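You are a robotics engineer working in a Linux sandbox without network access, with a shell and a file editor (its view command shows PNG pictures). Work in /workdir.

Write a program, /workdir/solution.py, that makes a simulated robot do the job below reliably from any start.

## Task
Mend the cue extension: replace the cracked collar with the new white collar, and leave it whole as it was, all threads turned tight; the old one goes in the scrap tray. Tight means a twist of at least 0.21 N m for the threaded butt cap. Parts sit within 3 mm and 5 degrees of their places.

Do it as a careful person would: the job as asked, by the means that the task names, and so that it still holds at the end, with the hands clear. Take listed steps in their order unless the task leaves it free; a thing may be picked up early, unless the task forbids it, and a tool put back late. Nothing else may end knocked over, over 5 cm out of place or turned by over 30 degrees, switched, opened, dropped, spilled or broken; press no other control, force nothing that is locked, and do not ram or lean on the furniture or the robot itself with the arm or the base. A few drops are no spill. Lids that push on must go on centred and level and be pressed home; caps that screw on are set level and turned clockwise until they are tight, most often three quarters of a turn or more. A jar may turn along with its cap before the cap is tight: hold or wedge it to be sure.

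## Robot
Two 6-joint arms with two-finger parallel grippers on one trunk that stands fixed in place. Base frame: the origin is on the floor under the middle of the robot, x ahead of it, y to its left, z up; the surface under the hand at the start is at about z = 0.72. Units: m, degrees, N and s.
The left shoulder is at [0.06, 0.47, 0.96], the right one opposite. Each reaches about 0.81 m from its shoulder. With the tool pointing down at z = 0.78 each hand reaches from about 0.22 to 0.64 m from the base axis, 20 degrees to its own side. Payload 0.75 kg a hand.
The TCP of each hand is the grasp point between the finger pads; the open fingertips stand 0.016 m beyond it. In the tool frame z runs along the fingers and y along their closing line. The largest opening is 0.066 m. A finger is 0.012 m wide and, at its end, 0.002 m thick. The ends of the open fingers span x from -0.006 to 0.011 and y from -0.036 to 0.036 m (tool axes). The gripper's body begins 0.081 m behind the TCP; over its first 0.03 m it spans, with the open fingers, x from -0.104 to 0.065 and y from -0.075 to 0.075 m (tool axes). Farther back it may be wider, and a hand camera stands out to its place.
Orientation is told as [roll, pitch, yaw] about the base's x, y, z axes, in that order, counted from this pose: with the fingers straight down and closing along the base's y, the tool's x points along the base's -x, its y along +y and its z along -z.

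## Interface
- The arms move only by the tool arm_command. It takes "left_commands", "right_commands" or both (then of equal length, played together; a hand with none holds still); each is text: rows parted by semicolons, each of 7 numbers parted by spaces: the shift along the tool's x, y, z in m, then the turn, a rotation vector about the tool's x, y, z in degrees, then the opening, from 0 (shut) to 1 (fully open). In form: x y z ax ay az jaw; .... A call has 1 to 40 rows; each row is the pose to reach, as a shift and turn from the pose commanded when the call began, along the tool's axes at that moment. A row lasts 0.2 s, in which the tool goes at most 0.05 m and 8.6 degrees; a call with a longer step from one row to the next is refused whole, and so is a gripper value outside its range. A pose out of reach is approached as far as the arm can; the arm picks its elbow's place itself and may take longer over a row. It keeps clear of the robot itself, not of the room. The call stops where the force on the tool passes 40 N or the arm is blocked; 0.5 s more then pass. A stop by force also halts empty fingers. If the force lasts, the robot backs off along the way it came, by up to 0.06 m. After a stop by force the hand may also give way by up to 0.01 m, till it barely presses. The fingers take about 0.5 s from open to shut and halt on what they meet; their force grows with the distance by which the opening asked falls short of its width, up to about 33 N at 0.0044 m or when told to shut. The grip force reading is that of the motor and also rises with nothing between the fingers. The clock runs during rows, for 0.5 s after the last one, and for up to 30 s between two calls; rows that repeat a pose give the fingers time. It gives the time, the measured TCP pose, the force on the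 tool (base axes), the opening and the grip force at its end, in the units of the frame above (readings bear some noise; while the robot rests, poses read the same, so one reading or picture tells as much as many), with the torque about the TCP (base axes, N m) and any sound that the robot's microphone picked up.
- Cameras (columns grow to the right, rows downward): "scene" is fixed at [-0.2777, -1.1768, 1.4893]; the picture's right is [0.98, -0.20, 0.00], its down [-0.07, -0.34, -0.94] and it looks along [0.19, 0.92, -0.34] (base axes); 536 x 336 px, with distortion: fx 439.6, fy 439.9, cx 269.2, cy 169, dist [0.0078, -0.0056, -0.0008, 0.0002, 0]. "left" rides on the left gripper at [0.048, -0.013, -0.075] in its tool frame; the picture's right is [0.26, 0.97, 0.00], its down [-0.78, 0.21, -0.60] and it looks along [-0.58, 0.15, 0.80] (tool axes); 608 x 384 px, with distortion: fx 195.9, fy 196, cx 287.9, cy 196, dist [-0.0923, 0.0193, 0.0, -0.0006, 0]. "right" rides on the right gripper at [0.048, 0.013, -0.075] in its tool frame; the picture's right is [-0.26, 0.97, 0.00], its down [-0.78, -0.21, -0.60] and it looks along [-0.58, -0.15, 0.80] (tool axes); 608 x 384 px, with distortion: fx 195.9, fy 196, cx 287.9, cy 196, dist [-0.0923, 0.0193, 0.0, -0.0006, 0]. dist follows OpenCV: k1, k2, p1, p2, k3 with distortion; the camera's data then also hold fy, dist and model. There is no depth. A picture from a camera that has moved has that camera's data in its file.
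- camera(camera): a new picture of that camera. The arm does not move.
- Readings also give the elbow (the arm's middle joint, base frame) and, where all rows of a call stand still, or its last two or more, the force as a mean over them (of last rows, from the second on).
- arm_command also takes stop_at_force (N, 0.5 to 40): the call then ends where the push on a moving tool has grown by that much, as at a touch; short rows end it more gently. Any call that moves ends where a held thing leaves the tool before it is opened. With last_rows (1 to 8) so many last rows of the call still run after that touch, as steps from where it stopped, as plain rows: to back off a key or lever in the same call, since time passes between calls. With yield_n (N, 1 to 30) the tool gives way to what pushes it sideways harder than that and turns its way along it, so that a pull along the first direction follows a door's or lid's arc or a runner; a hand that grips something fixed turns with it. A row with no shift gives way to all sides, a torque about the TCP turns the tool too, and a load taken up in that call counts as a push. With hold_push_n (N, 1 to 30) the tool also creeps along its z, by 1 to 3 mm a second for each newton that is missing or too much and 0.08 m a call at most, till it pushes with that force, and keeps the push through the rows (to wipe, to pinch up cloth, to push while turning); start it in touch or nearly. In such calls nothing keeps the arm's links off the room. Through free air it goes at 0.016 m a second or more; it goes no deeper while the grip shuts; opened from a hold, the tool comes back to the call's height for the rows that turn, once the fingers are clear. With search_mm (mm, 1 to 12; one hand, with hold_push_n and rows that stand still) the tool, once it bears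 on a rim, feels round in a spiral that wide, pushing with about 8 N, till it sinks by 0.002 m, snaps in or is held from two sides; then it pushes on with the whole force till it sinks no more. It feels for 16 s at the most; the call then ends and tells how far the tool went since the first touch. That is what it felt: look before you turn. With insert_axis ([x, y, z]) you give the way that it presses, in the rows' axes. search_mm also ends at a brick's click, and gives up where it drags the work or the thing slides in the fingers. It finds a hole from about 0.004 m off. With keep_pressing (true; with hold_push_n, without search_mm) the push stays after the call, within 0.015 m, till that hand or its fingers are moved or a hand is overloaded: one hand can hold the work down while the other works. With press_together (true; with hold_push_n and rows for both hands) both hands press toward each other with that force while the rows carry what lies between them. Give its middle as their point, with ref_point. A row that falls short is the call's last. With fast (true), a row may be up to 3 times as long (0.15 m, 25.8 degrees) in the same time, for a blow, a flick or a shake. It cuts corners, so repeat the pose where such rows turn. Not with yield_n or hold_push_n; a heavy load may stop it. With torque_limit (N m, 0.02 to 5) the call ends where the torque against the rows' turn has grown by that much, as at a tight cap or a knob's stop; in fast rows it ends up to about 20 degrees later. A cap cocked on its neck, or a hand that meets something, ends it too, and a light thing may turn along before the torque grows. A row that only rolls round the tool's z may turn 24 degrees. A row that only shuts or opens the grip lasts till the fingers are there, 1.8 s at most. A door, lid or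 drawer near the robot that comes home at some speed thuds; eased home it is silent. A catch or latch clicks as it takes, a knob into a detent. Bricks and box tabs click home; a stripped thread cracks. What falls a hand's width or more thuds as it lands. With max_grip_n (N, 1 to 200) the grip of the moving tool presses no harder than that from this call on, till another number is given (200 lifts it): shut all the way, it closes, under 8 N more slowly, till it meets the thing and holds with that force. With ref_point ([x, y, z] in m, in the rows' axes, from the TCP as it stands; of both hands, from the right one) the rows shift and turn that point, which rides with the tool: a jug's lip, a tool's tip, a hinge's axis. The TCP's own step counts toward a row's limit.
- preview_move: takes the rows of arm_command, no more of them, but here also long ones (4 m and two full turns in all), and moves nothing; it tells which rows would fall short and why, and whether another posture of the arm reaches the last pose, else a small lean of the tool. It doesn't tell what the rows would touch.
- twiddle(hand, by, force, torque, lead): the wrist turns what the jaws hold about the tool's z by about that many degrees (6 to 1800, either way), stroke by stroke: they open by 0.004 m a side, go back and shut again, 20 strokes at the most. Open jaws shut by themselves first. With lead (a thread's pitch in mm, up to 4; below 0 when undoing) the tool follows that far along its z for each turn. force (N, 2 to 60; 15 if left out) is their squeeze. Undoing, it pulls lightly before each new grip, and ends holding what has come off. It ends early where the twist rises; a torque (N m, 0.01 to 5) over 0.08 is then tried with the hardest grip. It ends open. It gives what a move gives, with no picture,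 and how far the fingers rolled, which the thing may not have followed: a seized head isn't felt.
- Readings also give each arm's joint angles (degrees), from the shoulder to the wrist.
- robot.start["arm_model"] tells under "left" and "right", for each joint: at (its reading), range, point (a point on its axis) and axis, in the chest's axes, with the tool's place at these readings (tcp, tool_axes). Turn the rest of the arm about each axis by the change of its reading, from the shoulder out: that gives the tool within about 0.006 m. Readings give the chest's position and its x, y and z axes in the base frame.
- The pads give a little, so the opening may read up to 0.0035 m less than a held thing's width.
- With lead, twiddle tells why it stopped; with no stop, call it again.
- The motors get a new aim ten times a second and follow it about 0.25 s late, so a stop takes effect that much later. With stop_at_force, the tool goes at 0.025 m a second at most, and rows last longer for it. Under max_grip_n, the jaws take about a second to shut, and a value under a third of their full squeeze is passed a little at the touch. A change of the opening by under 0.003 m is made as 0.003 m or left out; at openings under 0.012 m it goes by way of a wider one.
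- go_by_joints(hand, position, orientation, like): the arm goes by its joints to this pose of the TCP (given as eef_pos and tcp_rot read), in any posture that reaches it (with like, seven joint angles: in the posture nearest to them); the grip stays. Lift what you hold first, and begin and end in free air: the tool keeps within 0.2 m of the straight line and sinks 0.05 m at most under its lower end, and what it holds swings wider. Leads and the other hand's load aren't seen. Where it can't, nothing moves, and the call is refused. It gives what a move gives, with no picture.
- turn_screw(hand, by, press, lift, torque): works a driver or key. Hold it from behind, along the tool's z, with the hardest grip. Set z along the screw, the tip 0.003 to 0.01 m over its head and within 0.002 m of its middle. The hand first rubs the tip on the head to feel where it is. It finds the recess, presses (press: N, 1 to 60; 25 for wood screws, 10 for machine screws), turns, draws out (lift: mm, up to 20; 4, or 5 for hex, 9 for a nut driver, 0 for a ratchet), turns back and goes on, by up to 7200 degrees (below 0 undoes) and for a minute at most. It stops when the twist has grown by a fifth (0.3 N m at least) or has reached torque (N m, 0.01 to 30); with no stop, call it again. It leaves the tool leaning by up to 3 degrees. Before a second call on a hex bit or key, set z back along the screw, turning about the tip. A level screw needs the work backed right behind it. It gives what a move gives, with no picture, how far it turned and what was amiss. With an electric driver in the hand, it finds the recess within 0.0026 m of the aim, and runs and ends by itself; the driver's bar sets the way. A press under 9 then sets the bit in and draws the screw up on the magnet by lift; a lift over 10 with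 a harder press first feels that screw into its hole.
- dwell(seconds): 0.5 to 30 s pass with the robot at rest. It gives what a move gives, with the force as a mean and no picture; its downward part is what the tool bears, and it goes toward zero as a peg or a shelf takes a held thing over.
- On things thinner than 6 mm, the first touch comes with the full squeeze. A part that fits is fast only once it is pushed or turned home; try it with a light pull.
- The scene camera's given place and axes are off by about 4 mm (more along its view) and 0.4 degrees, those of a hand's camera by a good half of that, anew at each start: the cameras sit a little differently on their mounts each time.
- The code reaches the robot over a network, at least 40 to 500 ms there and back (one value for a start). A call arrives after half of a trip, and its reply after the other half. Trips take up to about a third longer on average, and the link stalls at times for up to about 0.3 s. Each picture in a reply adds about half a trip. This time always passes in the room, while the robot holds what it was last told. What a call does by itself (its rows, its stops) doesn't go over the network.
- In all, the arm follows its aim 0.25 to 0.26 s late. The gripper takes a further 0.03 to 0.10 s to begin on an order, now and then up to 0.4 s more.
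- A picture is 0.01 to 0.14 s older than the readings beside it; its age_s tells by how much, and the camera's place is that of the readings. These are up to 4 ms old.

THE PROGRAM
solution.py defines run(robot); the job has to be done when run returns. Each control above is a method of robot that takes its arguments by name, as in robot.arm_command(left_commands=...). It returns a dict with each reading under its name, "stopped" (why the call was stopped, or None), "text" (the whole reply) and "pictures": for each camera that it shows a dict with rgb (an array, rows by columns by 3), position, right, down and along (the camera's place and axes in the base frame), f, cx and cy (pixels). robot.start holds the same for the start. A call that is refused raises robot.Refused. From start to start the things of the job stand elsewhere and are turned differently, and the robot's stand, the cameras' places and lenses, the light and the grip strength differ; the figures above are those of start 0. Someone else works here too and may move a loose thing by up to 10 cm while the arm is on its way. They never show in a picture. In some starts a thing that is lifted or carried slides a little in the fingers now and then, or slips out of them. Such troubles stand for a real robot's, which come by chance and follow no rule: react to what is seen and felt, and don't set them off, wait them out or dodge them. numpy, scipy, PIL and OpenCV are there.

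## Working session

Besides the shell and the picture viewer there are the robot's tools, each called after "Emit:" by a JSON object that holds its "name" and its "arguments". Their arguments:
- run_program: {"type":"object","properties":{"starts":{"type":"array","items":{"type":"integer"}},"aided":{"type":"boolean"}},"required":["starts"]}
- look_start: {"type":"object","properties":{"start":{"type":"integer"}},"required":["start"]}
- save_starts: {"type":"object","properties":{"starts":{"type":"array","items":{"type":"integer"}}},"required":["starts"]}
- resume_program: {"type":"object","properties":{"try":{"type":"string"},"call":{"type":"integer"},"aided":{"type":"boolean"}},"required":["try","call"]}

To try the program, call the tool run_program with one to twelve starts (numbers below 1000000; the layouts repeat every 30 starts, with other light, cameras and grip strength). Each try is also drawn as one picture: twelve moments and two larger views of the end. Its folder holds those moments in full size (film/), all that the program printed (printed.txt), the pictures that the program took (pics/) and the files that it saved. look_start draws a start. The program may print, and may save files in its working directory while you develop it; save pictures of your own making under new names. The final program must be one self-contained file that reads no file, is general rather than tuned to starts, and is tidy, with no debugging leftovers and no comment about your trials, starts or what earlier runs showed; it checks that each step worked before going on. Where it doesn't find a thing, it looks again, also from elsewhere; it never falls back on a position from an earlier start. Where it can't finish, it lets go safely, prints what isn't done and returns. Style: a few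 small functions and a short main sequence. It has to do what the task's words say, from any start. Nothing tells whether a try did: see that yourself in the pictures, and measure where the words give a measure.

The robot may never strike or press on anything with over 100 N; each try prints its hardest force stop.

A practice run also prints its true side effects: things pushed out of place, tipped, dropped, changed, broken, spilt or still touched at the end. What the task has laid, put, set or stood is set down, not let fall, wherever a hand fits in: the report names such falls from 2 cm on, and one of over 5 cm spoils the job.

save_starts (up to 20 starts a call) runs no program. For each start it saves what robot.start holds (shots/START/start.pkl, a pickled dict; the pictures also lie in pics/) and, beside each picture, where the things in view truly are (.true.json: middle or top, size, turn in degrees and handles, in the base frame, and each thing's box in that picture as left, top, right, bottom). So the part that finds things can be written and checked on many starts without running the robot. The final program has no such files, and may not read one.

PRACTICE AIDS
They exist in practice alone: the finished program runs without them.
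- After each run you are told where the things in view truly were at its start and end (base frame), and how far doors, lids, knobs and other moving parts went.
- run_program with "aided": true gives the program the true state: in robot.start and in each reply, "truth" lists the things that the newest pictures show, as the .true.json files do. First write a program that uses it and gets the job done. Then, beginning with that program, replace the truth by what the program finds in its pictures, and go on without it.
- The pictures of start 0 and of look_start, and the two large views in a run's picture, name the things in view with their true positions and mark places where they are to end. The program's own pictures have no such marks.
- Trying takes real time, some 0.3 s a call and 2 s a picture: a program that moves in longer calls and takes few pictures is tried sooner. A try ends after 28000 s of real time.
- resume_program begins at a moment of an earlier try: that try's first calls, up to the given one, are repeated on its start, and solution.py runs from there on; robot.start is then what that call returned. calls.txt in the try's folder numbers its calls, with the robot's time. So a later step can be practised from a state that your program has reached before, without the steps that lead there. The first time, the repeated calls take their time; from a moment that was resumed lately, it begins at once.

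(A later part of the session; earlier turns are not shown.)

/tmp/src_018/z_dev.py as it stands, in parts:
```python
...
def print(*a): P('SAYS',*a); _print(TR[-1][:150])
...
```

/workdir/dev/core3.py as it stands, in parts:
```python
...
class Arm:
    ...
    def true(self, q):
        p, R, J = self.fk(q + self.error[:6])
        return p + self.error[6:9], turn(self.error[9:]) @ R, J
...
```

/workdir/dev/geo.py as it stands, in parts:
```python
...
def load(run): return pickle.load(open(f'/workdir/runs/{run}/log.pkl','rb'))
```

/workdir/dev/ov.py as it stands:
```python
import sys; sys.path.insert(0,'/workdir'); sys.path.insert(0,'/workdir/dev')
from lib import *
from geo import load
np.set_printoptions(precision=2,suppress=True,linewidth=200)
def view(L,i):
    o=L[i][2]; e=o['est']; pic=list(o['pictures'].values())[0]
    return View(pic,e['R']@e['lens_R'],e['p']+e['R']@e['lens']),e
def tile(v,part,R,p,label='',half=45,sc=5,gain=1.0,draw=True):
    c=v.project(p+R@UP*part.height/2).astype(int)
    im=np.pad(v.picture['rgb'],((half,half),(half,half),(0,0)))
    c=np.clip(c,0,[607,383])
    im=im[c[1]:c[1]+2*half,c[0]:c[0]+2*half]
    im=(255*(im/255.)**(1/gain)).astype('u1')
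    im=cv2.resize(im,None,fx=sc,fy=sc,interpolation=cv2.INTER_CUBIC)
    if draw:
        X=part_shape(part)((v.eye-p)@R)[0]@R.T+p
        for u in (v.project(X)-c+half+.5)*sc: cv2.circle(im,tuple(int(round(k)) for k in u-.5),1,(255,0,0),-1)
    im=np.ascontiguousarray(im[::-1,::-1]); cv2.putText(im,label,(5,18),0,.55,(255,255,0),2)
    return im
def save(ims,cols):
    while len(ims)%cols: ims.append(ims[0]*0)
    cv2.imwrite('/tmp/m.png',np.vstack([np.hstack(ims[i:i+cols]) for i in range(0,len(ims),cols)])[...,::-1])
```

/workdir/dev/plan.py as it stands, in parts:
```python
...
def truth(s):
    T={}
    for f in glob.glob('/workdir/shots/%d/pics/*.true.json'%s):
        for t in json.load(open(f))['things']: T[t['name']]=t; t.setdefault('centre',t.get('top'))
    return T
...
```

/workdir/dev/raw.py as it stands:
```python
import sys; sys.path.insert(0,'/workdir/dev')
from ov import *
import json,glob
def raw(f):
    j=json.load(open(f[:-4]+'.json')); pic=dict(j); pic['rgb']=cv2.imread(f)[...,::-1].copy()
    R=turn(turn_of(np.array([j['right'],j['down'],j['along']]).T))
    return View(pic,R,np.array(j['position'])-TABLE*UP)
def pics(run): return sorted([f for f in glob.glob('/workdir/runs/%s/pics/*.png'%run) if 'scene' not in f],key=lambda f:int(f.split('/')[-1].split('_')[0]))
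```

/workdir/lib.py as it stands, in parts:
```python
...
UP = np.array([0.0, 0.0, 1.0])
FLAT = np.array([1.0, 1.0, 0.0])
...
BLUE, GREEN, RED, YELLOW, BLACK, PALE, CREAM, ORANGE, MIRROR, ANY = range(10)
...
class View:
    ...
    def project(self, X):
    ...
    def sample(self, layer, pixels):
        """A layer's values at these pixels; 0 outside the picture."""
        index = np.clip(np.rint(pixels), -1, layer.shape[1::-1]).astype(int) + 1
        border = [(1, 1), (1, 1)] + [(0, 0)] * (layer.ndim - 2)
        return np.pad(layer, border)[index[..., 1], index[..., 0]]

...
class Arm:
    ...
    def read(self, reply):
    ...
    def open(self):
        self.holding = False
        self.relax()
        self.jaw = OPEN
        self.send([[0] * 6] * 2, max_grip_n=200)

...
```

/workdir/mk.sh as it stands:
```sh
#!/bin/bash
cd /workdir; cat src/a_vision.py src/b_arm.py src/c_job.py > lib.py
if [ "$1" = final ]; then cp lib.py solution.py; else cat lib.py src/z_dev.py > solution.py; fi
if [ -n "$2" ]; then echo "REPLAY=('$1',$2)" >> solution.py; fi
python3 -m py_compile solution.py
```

Emit:
{"name": "run_program", "arguments": {"starts": [2067,3000,3032,3063,3095,3126,3157,3189,3220,3253,3284,3315]}}

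```text
start 2067: the program ran to its end; ended at 863 s after 518 calls; force stops 0; side effects: none; picture: runs/020_start2067/film.png
truly, at the start (base frame, m): white collar middle [0.403, 0.209, 0.729], turned 30.0 degrees; silver trim ring middle [0.465, 0.16, 0.788], turned -90.0 degrees; red wooden sleeve middle [0.465, 0.16, 0.807], turned -90.0 degrees; threaded butt cap middle [0.465, 0.16, 0.855], turned -90.0 degrees; push-on bumper middle [0.465, 0.16, 0.876], turned -90.0 degrees; cracked collar middle [0.465, 0.16, 0.774], turned -90.0 degrees; scrap tray top [0.505, 0.0, 0.724], turned -90.0 degrees; orange scrap tray middle [0.505, 0.0, 0.732], turned -90.0 degrees
truly, at the end (base frame, m): red wooden sleeve middle [0.466, 0.16, 0.807], turned -86.0 degrees; threaded butt cap middle [0.465, 0.16, 0.855], turned -128.0 degrees; push-on bumper middle [0.465, 0.16, 0.876], turned -90.0 degrees; cracked collar middle [0.511, -0.005, 0.733], turned -85.0 degrees; scrap tray top [0.505, 0.0, 0.724], turned -90.0 degrees; red tape gun middle [0.414, 0.565, 0.749], turned 0.0 degrees
The cue extension is mended.

start 3000: the program ran to its end; ended at 886 s after 553 calls; force stops 0; side effects: none; picture: runs/020_start3000/film.png
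truly, at the start (base frame, m): white collar middle [0.306, 0.049, 0.729], turned 108.0 degrees; silver trim ring middle [0.415, -0.04, 0.788], turned -90.0 degrees; red wooden sleeve middle [0.415, -0.04, 0.807], turned -90.0 degrees; brass balance weight middle [0.415, -0.04, 0.828], turned -90.0 degrees; blue inlay ring middle [0.415, -0.04, 0.84], turned -90.0 degrees; threaded butt cap middle [0.415, -0.04, 0.855], turned -90.0 degrees; push-on bumper middle [0.415, -0.04, 0.876], turned -90.0 degrees; cracked collar middle [0.415, -0.04, 0.774], turned -90.0 degrees; scrap tray top [0.455, -0.2, 0.724], turned -90.0 degrees; cue extension leaflet middle [0.619, -0.035, 0.853], turned -91.0 degrees; red tape gun middle [0.364, 0.365, 0.749], turned 0.0 degrees; orange scrap tray middle [0.455, -0.2, 0.732], turned -90.0 degrees
truly, at the end (base frame, m): white collar middle [0.415, -0.04, 0.774], turned 85.0 degrees; silver trim ring middle [0.415, -0.041, 0.788], turned -94.0 degrees; red wooden sleeve middle [0.415, -0.041, 0.807], turned -58.0 degrees; brass balance weight middle [0.415, -0.04, 0.828], turned -93.0 degrees; blue inlay ring middle [0.415, -0.04, 0.84], turned -91.0 degrees; threaded butt cap middle [0.415, -0.04, 0.855], turned -136.0 degrees; cracked collar middle [0.462, -0.197, 0.733], turned -110.0 degrees; scrap tray top [0.455, -0.2, 0.724], turned -90.0 degrees; red tape gun middle [0.364, 0.365, 0.749], turned 0.0 degrees; orange scrap tray middle [0.455, -0.2, 0.732], turned -90.0 degrees; brown carton back bottom flap middle [0.316, 0.59, 0.731], turned to 0.0 degrees (shut 90.0, open 0.0); brown carton back wall middle [0.405, 0.59, 0.731], turned to 178.0 degrees (shut 90.0, open 0.0)
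truly, parts that move: brown carton right bottom flap turns from 90 (shut) to 0 (open) degrees: -0 at the start, -0 to -0 on the way, -0 at the end; brown carton back bottom flap turns from 90 (shut) to 0 (open) degrees: 0 at the start, 0 to 0 on the way, 0 at the end; brown carton right wall turns from 90 (shut) to 0 (open) degrees: 2 at the start, 2 to 2 on the way, 2 at the end; brown carton back wall turns from 90 (shut) to 0 (open) degrees: 178 at the start, 178 to 178 on the way, 178 at the end
The cue extension is mended.

start 3032: the program ran to its end; ended at 897 s after 572 calls; force stops 0; side effects: none; picture: runs/020_start3032/film.png
truly, at the start (base frame, m): white collar middle [0.293, 0.145, 0.729], turned -57.0 degrees; red wooden sleeve middle [0.415, 0.06, 0.807], turned -90.0 degrees; threaded butt cap middle [0.415, 0.06, 0.855], turned -90.0 degrees; cracked collar middle [0.415, 0.06, 0.774], turned -90.0 degrees; scrap tray top [0.455, -0.1, 0.724], turned -90.0 degrees; orange scrap tray middle [0.455, -0.1, 0.732], turned -90.0 degrees
truly, at the end (base frame, m): threaded butt cap middle [0.415, 0.06, 0.855], turned -134.0 degrees; push-on bumper middle [0.415, 0.06, 0.876], turned -88.0 degrees; cracked collar middle [0.459, -0.094, 0.733], turned -112.0 degrees; scrap tray top [0.455, -0.1, 0.724], turned -90.0 degrees; red tape gun middle [0.364, 0.465, 0.749], turned 0.0 degrees
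truly, parts that move: brown carton right top flap turns from 90 (shut) to 0 (open) degrees: -0 at the start, -0 to -0 on the way, -0 at the end; brown carton back wall turns from 90 (shut) to 0 (open) degrees: 178 at the start, 178 to 178 on the way, 178 at the end; brown carton back top flap turns from 90 (shut) to 0 (open) degrees: 0 at the start, 0 to 0 on the way, 0 at the end; brown carton back bottom flap turns from 90 (shut) to 0 (open) degrees: 0 at the start, 0 to 0 on the way, 0 at the end
The cue extension is mended.

start 3063: the program ran to its end; ended at 726 s after 520 calls; force stops 0; side effects: none; picture: runs/020_start3063/film.png
truly, at the start (base frame, m): white collar middle [0.4, 0.309, 0.729], turned 147.0 degrees; silver trim ring middle [0.465, 0.16, 0.788], turned -90.0 degrees; red wooden sleeve middle [0.465, 0.16, 0.807], turned -90.0 degrees; brass balance weight middle [0.465, 0.16, 0.828], turned -90.0 degrees; blue inlay ring middle [0.465, 0.16, 0.84], turned -90.0 degrees; threaded butt cap middle [0.465, 0.16, 0.855], turned -90.0 degrees; cracked collar middle [0.465, 0.16, 0.774], turned -90.0 degrees; scrap tray top [0.505, 0.0, 0.724], turned -90.0 degrees; orange scrap tray middle [0.505, 0.0, 0.732], turned -90.0 degrees
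truly, at the end (base frame, m): cracked collar middle [0.509, -0.004, 0.733], turned -84.0 degrees; scrap tray top [0.505, 0.0, 0.724], turned -90.0 degrees; red tape gun middle [0.414, 0.565, 0.749], turned 0.0 degrees
truly, parts that move: brown carton right wall turns from 90 (shut) to 0 (open) degrees: 2 at the start, 2 to 2 on the way, 2 at the end; brown carton right top flap turns from 90 (shut) to 0 (open) degrees: -0 at the start, -0 to -0 on the way, -0 at the end; brown carton back wall turns from 90 (shut) to 0 (open) degrees: 178 at the start, 178 to 178 on the way, 178 at the end; brown carton back top flap turns from 90 (shut) to 0 (open) degrees: 0 at the start, 0 to 0 on the way, 0 at the end
The cue extension is mended.

start 3095: the program ran to its end; ended at 896 s after 573 calls; force stops 0; side effects: none; picture: runs/020_start3095/film.png
truly, at the start (base frame, m): white collar middle [0.409, 0.183, 0.729], turned -56.0 degrees; silver trim ring middle [0.415, 0.06, 0.788], turned -90.0 degrees; red wooden sleeve middle [0.415, 0.06, 0.807], turned -90.0 degrees; brass balance weight middle [0.415, 0.06, 0.828], turned -90.0 degrees; blue inlay ring middle [0.415, 0.06, 0.84], turned -90.0 degrees; threaded butt cap middle [0.415, 0.06, 0.855], turned -90.0 degrees; push-on bumper middle [0.415, 0.06, 0.876], turned -90.0 degrees; cracked collar middle [0.415, 0.06, 0.774], turned -90.0 degrees; scrap tray top [0.455, -0.1, 0.724], turned -90.0 degrees; orange scrap tray middle [0.455, -0.1, 0.732], turned -90.0 degrees; red tape gun middle [0.364, 0.465, 0.749], turned 0.0 degrees; cue extension leaflet middle [0.709, 0.188, 0.853], turned -81.0 degrees
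truly, at the end (base frame, m): threaded butt cap middle [0.415, 0.06, 0.855], turned -140.0 degrees; push-on bumper middle [0.415, 0.06, 0.876], turned -86.0 degrees; cracked collar middle [0.459, -0.099, 0.733], turned -139.0 degrees; scrap tray top [0.455, -0.1, 0.724], turned -90.0 degrees; red tape gun middle [0.364, 0.465, 0.749], turned 0.0 degrees; orange scrap tray middle [0.455, -0.1, 0.732], turned -90.0 degrees
truly, parts that move: brown carton back wall turns from 90 (shut) to 0 (open) degrees: 178 at the start, 178 to 178 on the way, 178 at the end; brown carton back top flap turns from 90 (shut) to 0 (open) degrees: 0 at the start, 0 to 0 on the way, 0 at the end; brown carton back bottom flap turns from 90 (shut) to 0 (open) degrees: 0 at the start, 0 to 0 on the way, 0 at the end; brown carton right top flap turns from 90 (shut) to 0 (open) degrees: -0 at the start, -0 to -0 on the way, -0 at the end
Trying again: the hand does not get to the blue ring
Trying again: the hand does not get to the blue ring
The cue extension is mended.

start 3126: the program ran to its end; ended at 881 s after 541 calls; force stops 0; side effects: none; picture: runs/020_start3126/film.png
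truly, at the start (base frame, m): white collar middle [0.384, 0.153, 0.729], turned 163.0 degrees; silver trim ring middle [0.415, 0.06, 0.788], turned -90.0 degrees; red wooden sleeve middle [0.415, 0.06, 0.807], turned -90.0 degrees; brass balance weight middle [0.415, 0.06, 0.828], turned -90.0 degrees; blue inlay ring middle [0.415, 0.06, 0.84], turned -90.0 degrees; threaded butt cap middle [0.415, 0.06, 0.855], turned -90.0 degrees; push-on bumper middle [0.415, 0.06, 0.876], turned -90.0 degrees; cracked collar middle [0.415, 0.06, 0.774], turned -90.0 degrees; scrap tray top [0.455, -0.1, 0.724], turned -90.0 degrees; orange scrap tray middle [0.455, -0.1, 0.732], turned -90.0 degrees; red tape gun middle [0.364, 0.465, 0.749], turned 0.0 degrees; cue extension leaflet middle [0.683, 0.119, 0.853], turned -71.0 degrees
truly, at the end (base frame, m): threaded butt cap middle [0.415, 0.06, 0.855], turned -133.0 degrees; push-on bumper middle [0.415, 0.06, 0.876], turned -90.0 degrees; cracked collar middle [0.46, -0.097, 0.733], turned -99.0 degrees; scrap tray top [0.455, -0.1, 0.724], turned -90.0 degrees; red tape gun middle [0.364, 0.465, 0.749], turned 0.0 degrees; orange scrap tray middle [0.455, -0.1, 0.732], turned -90.0 degrees
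truly, parts that move: brown carton right top flap turns from 90 (shut) to 0 (open) degrees: -0 at the start, -0 to -0 on the way, -0 at the end; brown carton back wall turns from 90 (shut) to 0 (open) degrees: 178 at the start, 178 to 178 on the way, 178 at the end; brown carton back top flap turns from 90 (shut) to 0 (open) degrees: 0 at the start, 0 to 0 on the way, 0 at the end; brown carton back bottom flap turns from 90 (shut) to 0 (open) degrees: 0 at the start, 0 to 0 on the way, 0 at the end
The cue extension is mended.

start 3157: the program ran to its end; ended at 709 s after 508 calls; force stops 0; side effects: none; picture: runs/020_start3157/film.png
truly, at the start (base frame, m): white collar middle [0.467, 0.294, 0.729], turned 134.0 degrees; silver trim ring middle [0.465, 0.16, 0.788], turned -90.0 degrees; red wooden sleeve middle [0.465, 0.16, 0.807], turned -90.0 degrees; brass balance weight middle [0.465, 0.16, 0.828], turned -90.0 degrees; cracked collar middle [0.465, 0.16, 0.774], turned -90.0 degrees; scrap tray top [0.505, 0.0, 0.724], turned -90.0 degrees; orange scrap tray middle [0.505, 0.0, 0.732], turned -90.0 degrees; red tape gun middle [0.414, 0.565, 0.749], turned 0.0 degrees; cue extension leaflet middle [0.729, 0.259, 0.853], turned -74.0 degrees
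truly, at the end (base frame, m): push-on bumper middle [0.465, 0.16, 0.876], turned -86.0 degrees; cracked collar middle [0.51, -0.004, 0.733], turned -84.0 degrees; scrap tray top [0.505, 0.0, 0.724], turned -90.0 degrees; red tape gun middle [0.414, 0.565, 0.749], turned 0.0 degrees
truly, parts that move: brown carton right wall turns from 90 (shut) to 0 (open) degrees: 2 at the start, 2 to 2 on the way, 2 at the end; brown carton right top flap turns from 90 (shut) to 0 (open) degrees: -0 at the start, -0 to -0 on the way, -0 at the end; brown carton back wall turns from 90 (shut) to 0 (open) degrees: 178 at the start, 178 to 178 on the way, 178 at the end; brown carton back top flap turns from 90 (shut) to 0 (open) degrees: 0 at the start, 0 to 0 on the way, 0 at the end
The cue extension is mended.

start 3189: the program ran to its end; ended at 1127 s after 622 calls; force stops 1, the hardest at 40 N; side effects: none; picture: runs/020_start3189/film.png
truly, at the start (base frame, m): white collar middle [0.318, 0.177, 0.729], turned -174.0 degrees; silver trim ring middle [0.465, 0.11, 0.788], turned -90.0 degrees; red wooden sleeve middle [0.465, 0.11, 0.807], turned -90.0 degrees; brass balance weight middle [0.465, 0.11, 0.828], turned -90.0 degrees; blue inlay ring middle [0.465, 0.11, 0.84], turned -90.0 degrees; threaded butt cap middle [0.465, 0.11, 0.855], turned -90.0 degrees; push-on bumper middle [0.465, 0.11, 0.876], turned -90.0 degrees; cracked collar middle [0.465, 0.11, 0.774], turned -90.0 degrees; scrap tray top [0.505, -0.05, 0.724], turned -90.0 degrees; orange scrap tray middle [0.505, -0.05, 0.732], turned -90.0 degrees
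truly, at the end (base frame, m): brass balance weight middle [0.465, 0.11, 0.828], turned -87.0 degrees; blue inlay ring middle [0.465, 0.11, 0.84], turned -90.0 degrees; threaded butt cap middle [0.465, 0.11, 0.855], turned -102.0 degrees; push-on bumper middle [0.465, 0.11, 0.876], turned -79.0 degrees; cracked collar middle [0.509, -0.048, 0.733], turned -124.0 degrees; scrap tray top [0.505, -0.05, 0.724], turned -90.0 degrees; red tape gun middle [0.414, 0.515, 0.749], turned 0.0 degrees
truly, parts that move: brown carton right wall turns from 90 (shut) to 0 (open) degrees: 2 at the start, 2 to 2 on the way, 2 at the end; brown carton right top flap turns from 90 (shut) to 0 (open) degrees: -0 at the start, -0 to -0 on the way, -0 at the end
Trying again: stopped in row 5 (left hand): the force on the tool passed its limit at 40 N (the readings are from after the stop); the commanded pose is now the measured one
The cue extension is mended.

start 3220: the program ran to its end; ended at 834 s after 499 calls; force stops 0; side effects: none; picture: runs/020_start3220/film.png
truly, at the start (base frame, m): white collar middle [0.376, 0.168, 0.729], turned 116.0 degrees; silver trim ring middle [0.465, 0.11, 0.788], turned -90.0 degrees; red wooden sleeve middle [0.465, 0.11, 0.807], turned -90.0 degrees; brass balance weight middle [0.465, 0.11, 0.828], turned -90.0 degrees; blue inlay ring middle [0.465, 0.11, 0.84], turned -90.0 degrees; threaded butt cap middle [0.465, 0.11, 0.855], turned -90.0 degrees; push-on bumper middle [0.465, 0.11, 0.876], turned -90.0 degrees; cracked collar middle [0.465, 0.11, 0.774], turned -90.0 degrees; scrap tray top [0.505, -0.05, 0.724], turned -90.0 degrees; orange scrap tray middle [0.505, -0.05, 0.732], turned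 -90.0 degrees
truly, at the end (base frame, m): red wooden sleeve middle [0.465, 0.11, 0.807], turned -79.0 degrees; blue inlay ring middle [0.465, 0.11, 0.84], turned -89.0 degrees; threaded butt cap middle [0.465, 0.11, 0.855], turned -111.0 degrees; push-on bumper middle [0.465, 0.11, 0.876], turned -116.0 degrees; cracked collar middle [0.509, -0.055, 0.733], turned -89.0 degrees; scrap tray top [0.506, -0.051, 0.724], turned -90.0 degrees; red tape gun middle [0.414, 0.515, 0.749], turned 0.0 degrees
truly, parts that move: brown carton right wall turns from 90 (shut) to 0 (open) degrees: 2 at the start, 2 to 2 on the way, 2 at the end; brown carton right top flap turns from 90 (shut) to 0 (open) degrees: -0 at the start, -0 to -0 on the way, -0 at the end
The cue extension is mended.

start 3253: the program ran to its end; ended at 904 s after 566 calls; force stops 0; side effects: none; picture: runs/020_start3253/film.png
truly, at the start (base frame, m): white collar middle [0.294, 0.145, 0.729], turned -162.0 degrees; silver trim ring middle [0.465, 0.11, 0.788], turned -90.0 degrees; red wooden sleeve middle [0.465, 0.11, 0.807], turned -90.0 degrees; brass balance weight middle [0.465, 0.11, 0.828], turned -90.0 degrees; blue inlay ring middle [0.465, 0.11, 0.84], turned -90.0 degrees; threaded butt cap middle [0.465, 0.11, 0.855], turned -90.0 degrees; push-on bumper middle [0.465, 0.11, 0.876], turned -90.0 degrees; cracked collar middle [0.465, 0.11, 0.774], turned -90.0 degrees; scrap tray top [0.505, -0.05, 0.724], turned -90.0 degrees; orange scrap tray middle [0.505, -0.05, 0.732], turned -90.0 degrees; red tape gun middle [0.414, 0.515, 0.749], turned 0.0 degrees
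truly, at the end (base frame, m): brass balance weight middle [0.465, 0.11, 0.828], turned -88.0 degrees; blue inlay ring middle [0.465, 0.11, 0.84], turned -90.0 degrees; threaded butt cap middle [0.465, 0.11, 0.855], turned -131.0 degrees; push-on bumper middle [0.465, 0.11, 0.876], turned -87.0 degrees; cracked collar middle [0.512, -0.047, 0.733], turned -100.0 degrees; scrap tray top [0.505, -0.05, 0.724], turned -90.0 degrees; red tape gun middle [0.414, 0.515, 0.749], turned 0.0 degrees
truly, parts that move: brown carton right top flap turns from 90 (shut) to 0 (open) degrees: -0 at the start, -0 to -0 on the way, -0 at the end; brown carton right bottom flap turns from 90 (shut) to 0 (open) degrees: -0 at the start, -0 to -0 on the way, -0 at the end
The cue extension is mended.

start 3284: the program ran to its end; ended at 921 s after 571 calls; force stops 0; side effects: none; picture: runs/020_start3284/film.png
truly, at the start (base frame, m): white collar middle [0.395, 0.138, 0.729], turned 110.0 degrees; silver trim ring middle [0.465, 0.06, 0.788], turned -90.0 degrees; red wooden sleeve middle [0.465, 0.06, 0.807], turned -90.0 degrees; brass balance weight middle [0.465, 0.06, 0.828], turned -90.0 degrees; blue inlay ring middle [0.465, 0.06, 0.84], turned -90.0 degrees; threaded butt cap middle [0.465, 0.06, 0.855], turned -90.0 degrees; push-on bumper middle [0.465, 0.06, 0.876], turned -90.0 degrees; cracked collar middle [0.465, 0.06, 0.774], turned -90.0 degrees; scrap tray top [0.505, -0.1, 0.724], turned -90.0 degrees; red tape gun middle [0.414, 0.465, 0.749], turned 0.0 degrees; orange scrap tray middle [0.505, -0.1, 0.732], turned -90.0 degrees; cue extension leaflet middle [0.704, 0.156, 0.853], turned -100.0 degrees
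truly, at the end (base frame, m): white collar middle [0.465, 0.06, 0.774], turned 136.0 degrees; silver trim ring middle [0.465, 0.06, 0.788], turned -85.0 degrees; red wooden sleeve middle [0.465, 0.06, 0.807], turned -83.0 degrees; brass balance weight middle [0.465, 0.06, 0.828], turned -89.0 degrees; blue inlay ring middle [0.465, 0.06, 0.84], turned -82.0 degrees; threaded butt cap middle [0.465, 0.06, 0.855], turned 179.0 degrees; push-on bumper middle [0.465, 0.06, 0.876], turned -89.0 degrees; cracked collar middle [0.511, -0.095, 0.733], turned -143.0 degrees; scrap tray top [0.505, -0.1, 0.724], turned -90.0 degrees; red tape gun middle [0.414, 0.465, 0.749], turned 0.0 degrees
truly, parts that move: brown carton right top flap turns from 90 (shut) to 0 (open) degrees: -0 at the start, -0 to -0 on the way, -0 at the end; brown carton back wall turns from 90 (shut) to 0 (open) degrees: 178 at the start, 178 to 178 on the way, 178 at the end; brown carton back top flap turns from 90 (shut) to 0 (open) degrees: 0 at the start, 0 to 0 on the way, 0 at the end
The cue extension is mended.

start 3315: the program ran to its end; ended at 802 s after 557 calls; force stops 0; side effects: none; picture: runs/020_start3315/film.png
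truly, at the start (base frame, m): white collar middle [0.323, 0.131, 0.729], turned -164.0 degrees; silver trim ring middle [0.415, -0.04, 0.788], turned -90.0 degrees; red wooden sleeve middle [0.415, -0.04, 0.807], turned -90.0 degrees; brass balance weight middle [0.415, -0.04, 0.828], turned -90.0 degrees; blue inlay ring middle [0.415, -0.04, 0.84], turned -90.0 degrees; threaded butt cap middle [0.415, -0.04, 0.855], turned -90.0 degrees; push-on bumper middle [0.415, -0.04, 0.876], turned -90.0 degrees; cracked collar middle [0.415, -0.04, 0.774], turned -90.0 degrees; scrap tray top [0.455, -0.2, 0.724], turned -90.0 degrees; orange scrap tray middle [0.455, -0.2, 0.732], turned -90.0 degrees
truly, at the end (base frame, m): white collar middle [0.415, -0.04, 0.774], turned 155.0 degrees; red wooden sleeve middle [0.415, -0.04, 0.807], turned -93.0 degrees; threaded butt cap middle [0.415, -0.04, 0.855], turned -119.0 degrees; push-on bumper middle [0.415, -0.04, 0.876], turned -83.0 degrees; cracked collar middle [0.463, -0.191, 0.733], turned -107.0 degrees; scrap tray top [0.455, -0.2, 0.724], turned -90.0 degrees; red tape gun middle [0.364, 0.365, 0.749], turned 0.0 degrees; orange scrap tray middle [0.455, -0.2, 0.732], turned -90.0 degrees; brown carton back bottom flap middle [0.316, 0.59, 0.731], turned to 0.0 degrees (shut 90.0, open 0.0)
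truly, parts that move: brown carton right bottom flap turns from 90 (shut) to 0 (open) degrees: -0 at the start, -0 to -0 on the way, -0 at the end; brown carton back bottom flap turns from 90 (shut) to 0 (open) degrees: 0 at the start, 0 to 0 on the way, 0 at the end; brown carton right wall turns from 90 (shut) to 0 (open) degrees: 2 at the start, 2 to 2 on the way, 2 at the end; brown carton back wall turns from 90 (shut) to 0 (open) degrees: 178 at the start, 178 to 178 on the way, 178 at the end
The cue extension is mended.
```

```bash
cd /workdir; cat dev/ends.py | head -20; cat dev/seq.py; grep -n -i "stop" runs/020_start3189/calls.txt | head; head -c 1500 runs/020_start3189/calls.txt; python3 dev/ends.py 020 2067 3000 3032 3063 3095 3126 3157 3189 3220 3253 3284 3315
```

```text
import sys,glob,cv2,numpy as np
rows=[]
for s in sys.argv[2:]:
    d='/workdir/runs/%s_start%s'%(sys.argv[1],s)
    P=sorted(glob.glob(d+'/pics/*.png'),key=lambda f:int(f.split('/')[-1].split('_')[0]))
    ims=[np.ascontiguousarray(cv2.imread(f)[::-1,::-1]) for f in (P[-3],P[-2],P[-1])]
    ims=[cv2.resize((255*(im/255.)**.75).astype('u1')[64:,80:560],None,fx=1.25,fy=1.25,interpolation=cv2.INTER_CUBIC) for im in ims]
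    cv2.putText(ims[0],s,(5,22),0,.8,(0,255,255),2); rows.append(np.hstack(ims))
cv2.imwrite('/tmp/m.png',np.vstack(rows))
import sys,glob,cv2,numpy as np
d='/workdir/runs/'+sys.argv[1]; lo,hi,cols=map(int,sys.argv[2:5])
n=lambda f:int(f.split('/')[-1].split('_')[0])
P=[f for f in sorted(glob.glob(d+'/pics/*.png'),key=n) if lo<=n(f)<=hi]; ims=[]
for f in P:
    im=np.ascontiguousarray(cv2.imread(f)[::-1,::-1]); im=cv2.resize((255*(im/255.)**.75).astype('u1')[90:,110:530],None,fx=.7,fy=.7,interpolation=cv2.INTER_AREA)
    cv2.putText(im,f.split('/')[-1][:5],(4,16),0,.55,(0,255,255),2); ims.append(im)
while len(ims)%cols: ims.append(ims[0]*0)
cv2.imwrite('/tmp/m.png',np.vstack([np.hstack(ims[i:i+cols]) for i in range(0,len(ims),cols)])); print(len(P))
1 3.1 s arm_command
2 7.6 s arm_command
3 11.6 s arm_command
4 12.1 s camera
5 14.6 s arm_command
6 15.1 s camera
7 15.8 s camera
8 16.9 s camera
9 19.2 s arm_command
10 19.7 s camera
11 22.4 s arm_command
12 22.9 s camera
13 25.5 s arm_command
14 26.0 s camera
15 29.2 s arm_command
16 29.6 s camera
17 32.5 s arm_command
18 33.0 s camera
19 36.5 s arm_command
20 36.9 s camera
21 40.9 s arm_command
22 41.3 s camera
23 45.8 s arm_command
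24 46.2 s camera
25 49.3 s arm_command
26 49.8 s camera
27 54.7 s arm_command
28 55.2 s camera
29 56.9 s arm_command
30 57.3 s camera
31 59.0 s arm_command
32 60.4 s arm_command
33 60.8 s camera
34 62.8 s arm_command
35 63.3 s camera
36 65.2 s arm_command
37 67.2 s arm_command
38 67.6 s camera
39 70.1 s arm_command
40 70.6 s camera
41 72.3 s arm_command
42 75.1 s arm_command
43 76.7 s arm_command
44 78.2 s arm_command
45 79.5 s arm_command
46 81.1 s arm_command
47 82.6 s arm_command
48 84.9 s arm_command
49 87.5 s arm_command
50 88.9 s arm_command
51 89.4 s camera
52 92.3 s arm_command
53 92.8 s camera
54 95.0 s arm_command
55 96.8 s arm_command
56 99.7 s arm_command
57 100.2 s camera
58 101.8 s arm_command
59 103.2 s arm_command
60 104.6 s arm_command
61 106.6 s arm_command
62 110.9 s arm_command
63 112.4 s arm_command
64 113.8 s arm_command
65 115.3 s arm_command
66 119.7 s arm_command
67 120.1 s camera
68 121.7 s arm_command
69 123.1 s arm_command
70 124.5 s arm_command
71 126.1 s arm_command
72 130.3 s arm_command
73 132.0 s arm_command
74 
```

View /tmp/m.png

```text
read_image /tmp/m.png failed: ret.returncode=1, ret.stderr=b'convert: the picture is 1800x4800 pixels; each side may be at most 4096\n'
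```

```bash
cd /workdir; ls runs/020_start3095/film; cat > dev/ends2.py <<'E'
import sys; sys.path.insert(0,'/workdir/dev')
from raw import *
ROD={}
for s in range(30):
    for f in glob.glob('/workdir/shots/%d/pics/*.true.json'%s):
        T=json.load(open(f)); T=T if isinstance(T,list) else T.get('things',T)
        for t in T:
            if ('sleeve' in t['name'] or 'butt' in t['name']) and 'centre' in t: ROD[s]=np.array(t['centre'])*FLAT
ROD.setdefault(0,np.array([.415,-.04,0])); ROD.setdefault(23,np.array([.515,.11,0]))
ims=[]
for s in sys.argv[2:]:
    rod=ROD[int(s)%30]
    for f in pics('%s_start%s'%(sys.argv[1],s))[-1:]:
        v=raw(f); c=v.project(rod+.11*UP); a,b=v.project(rod+.04*UP),v.project(rod+.165*UP)
        size=max(np.linalg.norm(a-b)*1.7,90); ang=np.degrees(np.arctan2(*(b-a)*[1,-1]))
        M=cv2.getRotationMatrix2D(tuple(map(float,c)),ang,400/size); M[:,2]+=[130,200]-c
        im=cv2.warpAffine((255*(cv2.imread(f)/255.)**.7).astype('u1'),M,(260,400),flags=cv2.INTER_CUBIC)
        cv2.putText(im,s,(5,22),0,.7,(0,255,255),2); ims.append(im)
while len(ims)%6: ims.append(ims[0]*0)
cv2.imwrite('/tmp/m.png',np.vstack([np.hstack(ims[i:i+6]) for i in range(0,len(ims),6)]))
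E
python3 dev/ends2.py 020 2067 3000 3032 3063 3095 3126 3157 3189 3220 3253 3284 3315
```

```text
00_0s.png
01_37s.png
02_64s.png
03_109s.png
04_159s.png
05_220s.png
06_275s.png
07_381s.png
08_527s.png
09_691s.png
10_769s.png
11_896s.pngTraceback (most recent call last):
  File "/workdir/dev/ends2.py", line 12, in <module>
    rod=ROD[int(s)%30]
        ~~~^^^^^^^^^^^
KeyError: 27
```

View /tmp/m.png

```text
read_image /tmp/m.png failed: ret.returncode=1, ret.stderr=b'convert: the picture is 1800x4800 pixels; each side may be at most 4096\n'
```

```bash
cd /workdir; python3 - <<'E'
s=open('dev/ends2.py').read()
s=s.replace("ROD.setdefault(0,np.array([.415,-.04,0])); ROD.setdefault(23,np.array([.515,.11,0]))","""for k,xy in {0:(.415,-.04),15:(.415,-.04),20:(.415,-.04),23:(.515,.11),14:(.465,.06),3:(.465,.16),7:(.465,.16),27:(.465,.16),**{k:(.465,.11) for k in (9,10,11,12,13,17,21)}}.items(): ROD.setdefault(k,np.r_[xy,0])
for k in range(30): ROD.setdefault(k,np.array([.415,.06,0]))""")
open('dev/ends2.py','w').write(s)
E
python3 dev/ends2.py 020 2067 3000 3032 3063 3095 3126 3157 3189 3220 3253 3284 3315
```

```text
(no output)
```

View /tmp/m.png

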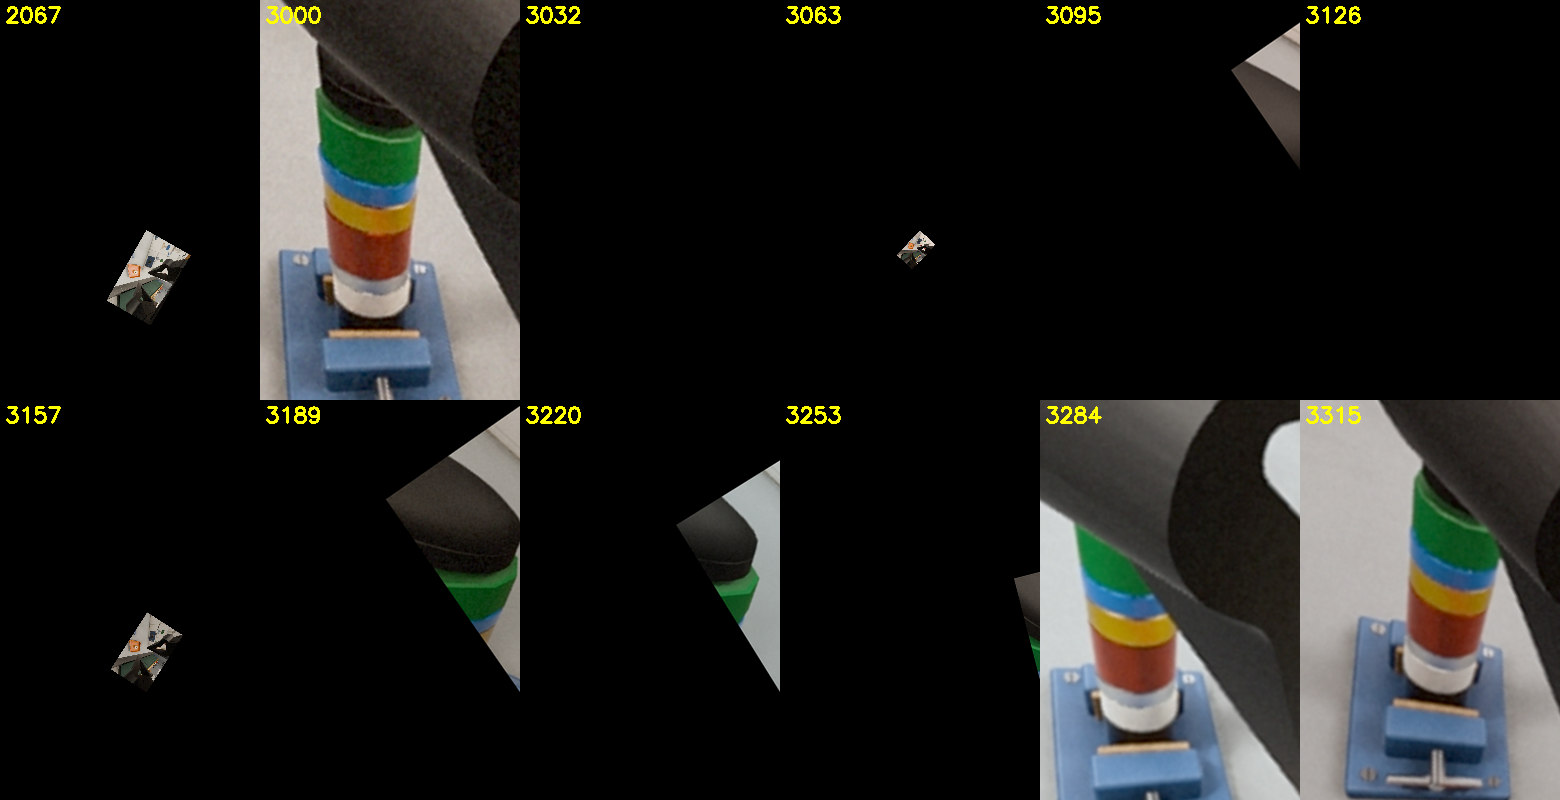

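```bash
cd /workdir; python3 -c "
import cv2,glob
print(cv2.imread('runs/020_start3063/film.png').shape, cv2.imread(sorted(glob.glob('runs/020_start3063/film/*'))[-1]).shape)"; ls runs/020_start3063/pics | grep scene
```

```text
(1000, 1280, 3) (400, 640, 3)
000_scene.json
000_scene.png
```

View /workdir/runs/020_start3063/film.png

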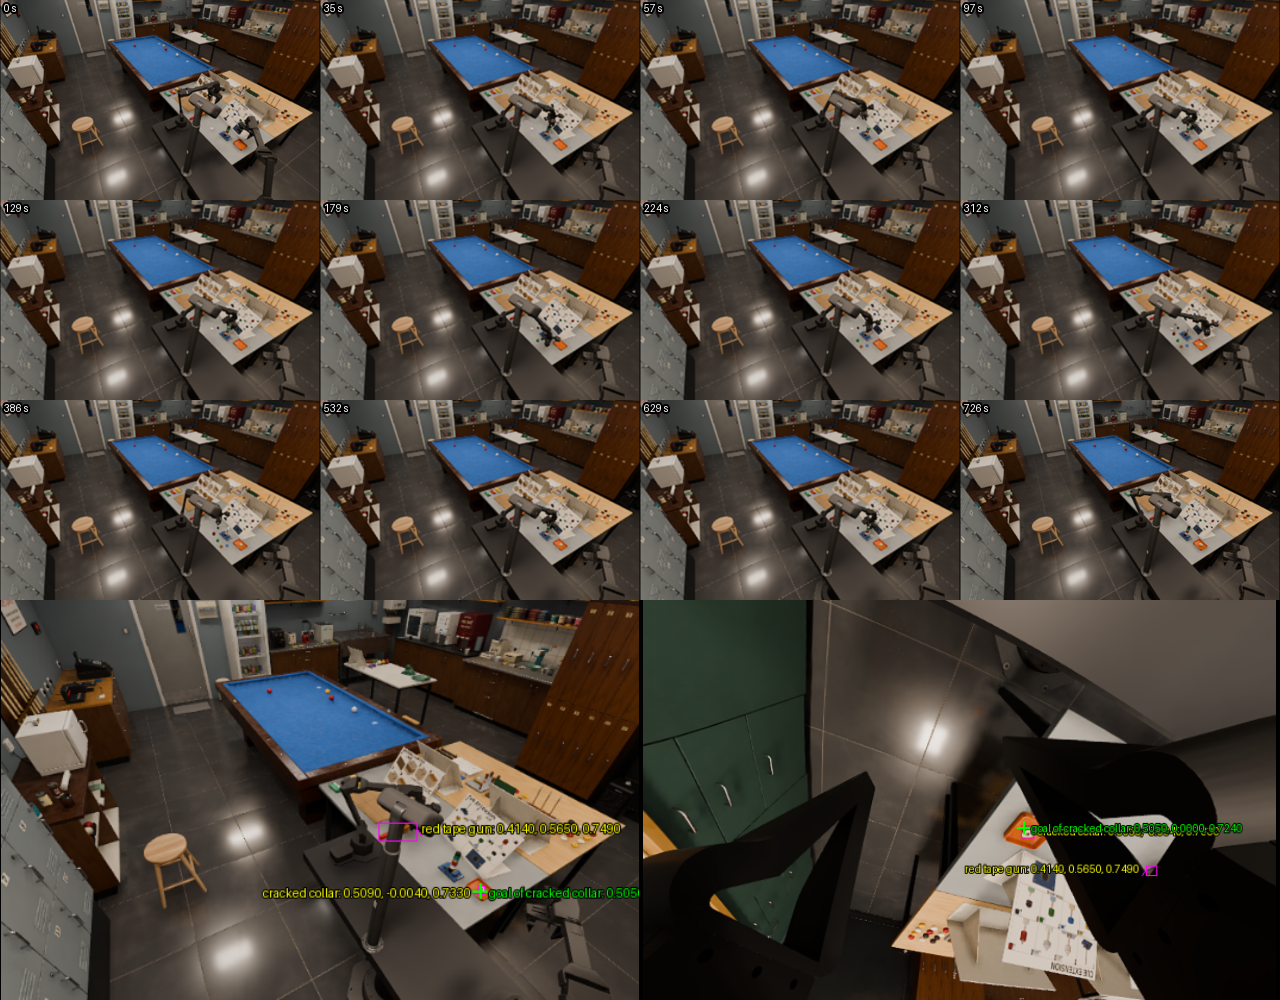

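```bash
cd /workdir; python3 - <<'E'
s=open('dev/ends2.py').read()
a=s.index("    for f in pics(")
s=s[:a]+'''    P=pics('%s_start%s'%(sys.argv[1],s)); best=None
    for f in P[-14:]:
        v=raw(f); line=rod+np.linspace(.04,.14,11)[:,None]*UP; px=v.project(line)
        ok=(((line-v.eye)@v.R[:,2])>.03)&(px>10).all(1)&(px<[598,374]).all(1)&(v.sample(v.colours[...,BLACK],px)<.5)
        sc=ok.mean()**4*np.linalg.norm(px[0]-px[-1])*(np.abs(px).max()<900)
        if best is None or sc>best[0]: best=sc,f,v
    _,f,v=best; c=v.project(rod+.11*UP); a,b=v.project(rod+.04*UP),v.project(rod+.165*UP)
    size=max(np.linalg.norm(a-b)*1.7,90); ang=np.degrees(np.arctan2(*(b-a)*[1,-1]))
    M=cv2.getRotationMatrix2D(tuple(map(float,c)),ang,400/size); M[:,2]+=[130,200]-c
    im=cv2.warpAffine((255*(cv2.imread(f)/255.)**.7).astype('u1'),M,(260,400),flags=cv2.INTER_CUBIC)
    cv2.putText(im,'%s #%d'%(s,P.index(f)-len(P)),(5,22),0,.7,(0,255,255),2); ims.append(im)
'''+s[s.index("while len(ims)"):]
open('dev/ends2.py','w').write(s)
E
python3 dev/ends2.py 020 2067 3000 3032 3063 3095 3126 3157 3189 3220 3253 3284 3315
```

```text
(no output)
```

View /tmp/m.png

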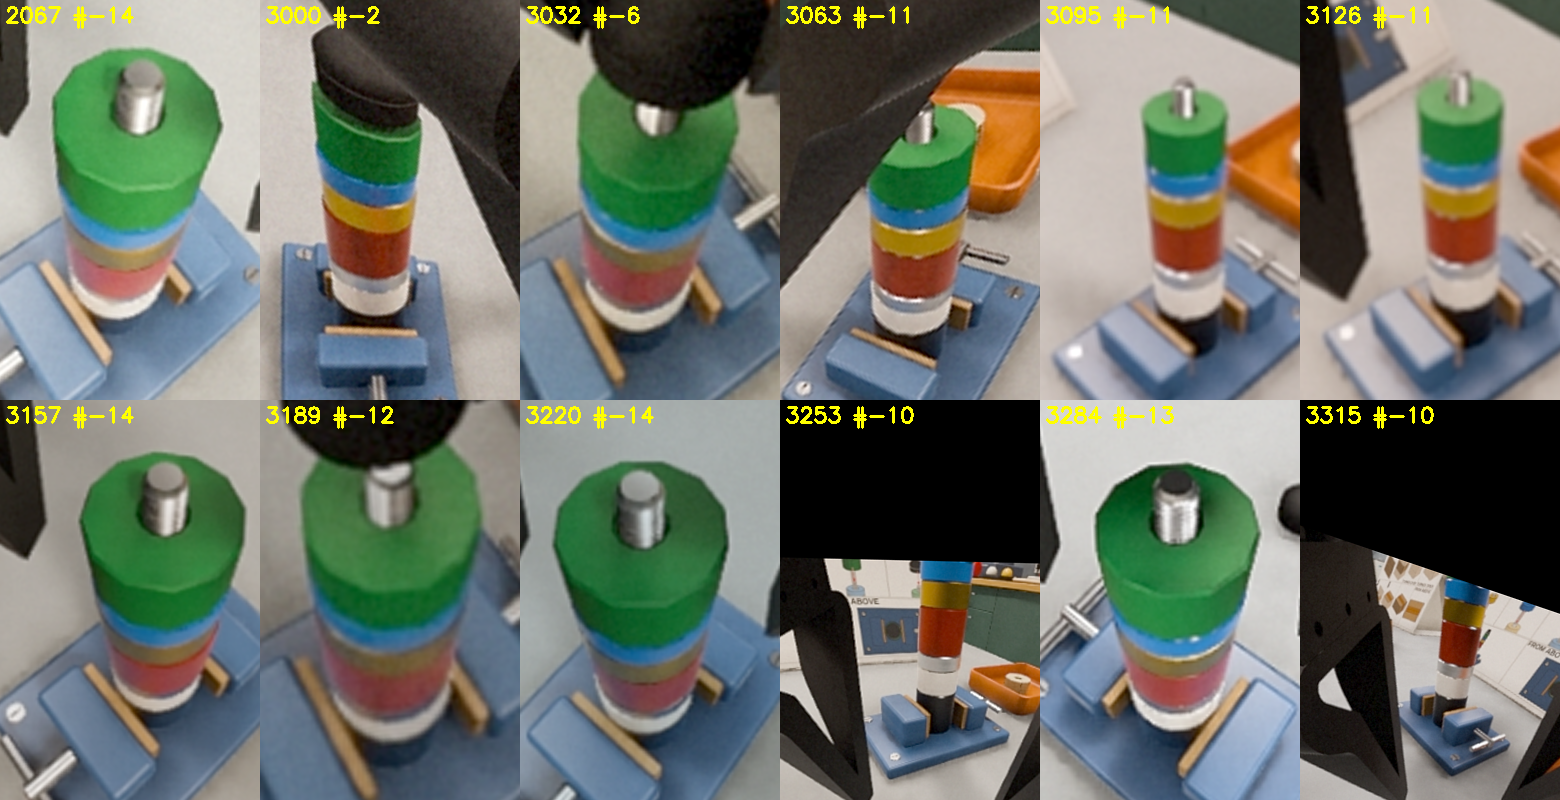

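```bash
cd /workdir; python3 dev/seq.py 020_start3063 500 520 6; cp /tmp/m.png /tmp/m1.png; python3 dev/seq.py 020_start3189 560 622 6; python3 -c "
import cv2,numpy as np
cv2.imwrite('/tmp/m.png',np.vstack([cv2.imread('/tmp/m1.png'),cv2.imread('/tmp/m.png')]))"; sed -n 565,622p runs/020_start3189/calls.txt | awk '{printf "%s:%s%s ",$1,$2,substr($4,1,1)}'
```

```text
11
565:1031.8a 566:1033.4a 567:1035.1a 568:1036.8a 569:1038.7a 570:1040.7a 571:1042.7a 572:1044.6a 573:1046.7a 574:1048.7a 575:1050.7a 576:1052.1a 577:1054.4a 578:1056.2a 579:1056.7c 580:1058.9a 581:1059.5c 582:1061.7a 583:1062.2c 584:1064.3a 585:1065.6a 586:1067.0a 587:1068.6a 588:1070.1a 589:1071.9a 590:1073.9a 591:1075.9a 592:1077.9a 593:1079.9a 594:1081.9a 595:1083.9a 596:1085.9a 597:1088.0a 598:1089.4a 599:1091.3a 600:1091.8c 601:1094.0a 602:1094.5c 603:1096.2a 604:1097.6a 605:1098.9a 606:1100.3a 607:1101.8a 608:1103.2a 609:1104.7a 610:1106.1a 611:1107.6a 612:1109.1a 613:1110.5a 614:1111.9a 615:1113.6a 616:1115.7a 617:1116.3c 618:1119.2a 619:1119.7c 620:1121.9a 621:1122.3c 622:1126.9a Traceback (most recent call last):
  File "/workdir/dev/seq.py", line 9, in <module>
    cv2.imwrite('/tmp/m.png',np.vstack([np.hstack(ims[i:i+cols]) for i in range(0,len(ims),cols)])); print(len(P))
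                             ~~~~~~~~~^^^^^^^^^^^^^^^^^^^^^^^^^^^^^^^^^^^^^^^^^^^^^^^^^^^^^^^^^^^^
    return _nx.concatenate(arrs, 0, dtype=dtype, casting=casting)
           ~~~~~~~~~~~~~~~^^^^^^^^^^^^^^^^^^^^^^^^^^^^^^^^^^^^^^^
ValueError: need at least one array to concatenate
Traceback (most recent call last):
  File "<string>", line 3, in <module>
    cv2.imwrite('/tmp/m.png',np.vstack([cv2.imread('/tmp/m1.png'),cv2.imread('/tmp/m.png')]))
                             ~~~~~~~~~^^^^^^^^^^^^^^^^^^^^^^^^^^^^^^^^^^^^^^^^^^^^^^^^^^^^^^
ValueError: all the input array dimensions except for the concatenation axis must match exactly, but along dimension 1, the array at index 0 has size 1560 and the array at index 1 has size 1764
```

View /tmp/m.png

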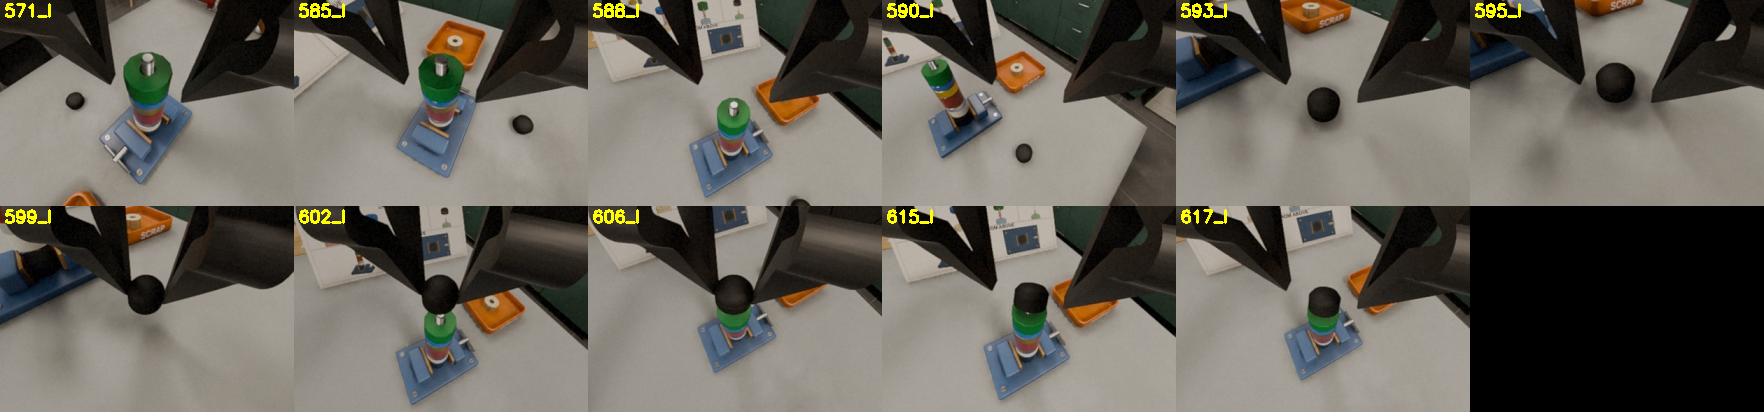

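```bash
cd /workdir; ./mk.sh; ls runs/020_start3189/pics | sort -n | tail -16 | grep png | tr '\n' ' '; ls runs/020_start3063/pics | sort -n | tail -10 | grep png | tr '\n' ' '
```

```text
636_left.png 638_left.png 640_left.png 658_left.png 660_left.png 675_left.png 677_left.png 679_left.png 549_left.png 551_left.png 566_left.png 568_left.png 570_left.png 
```

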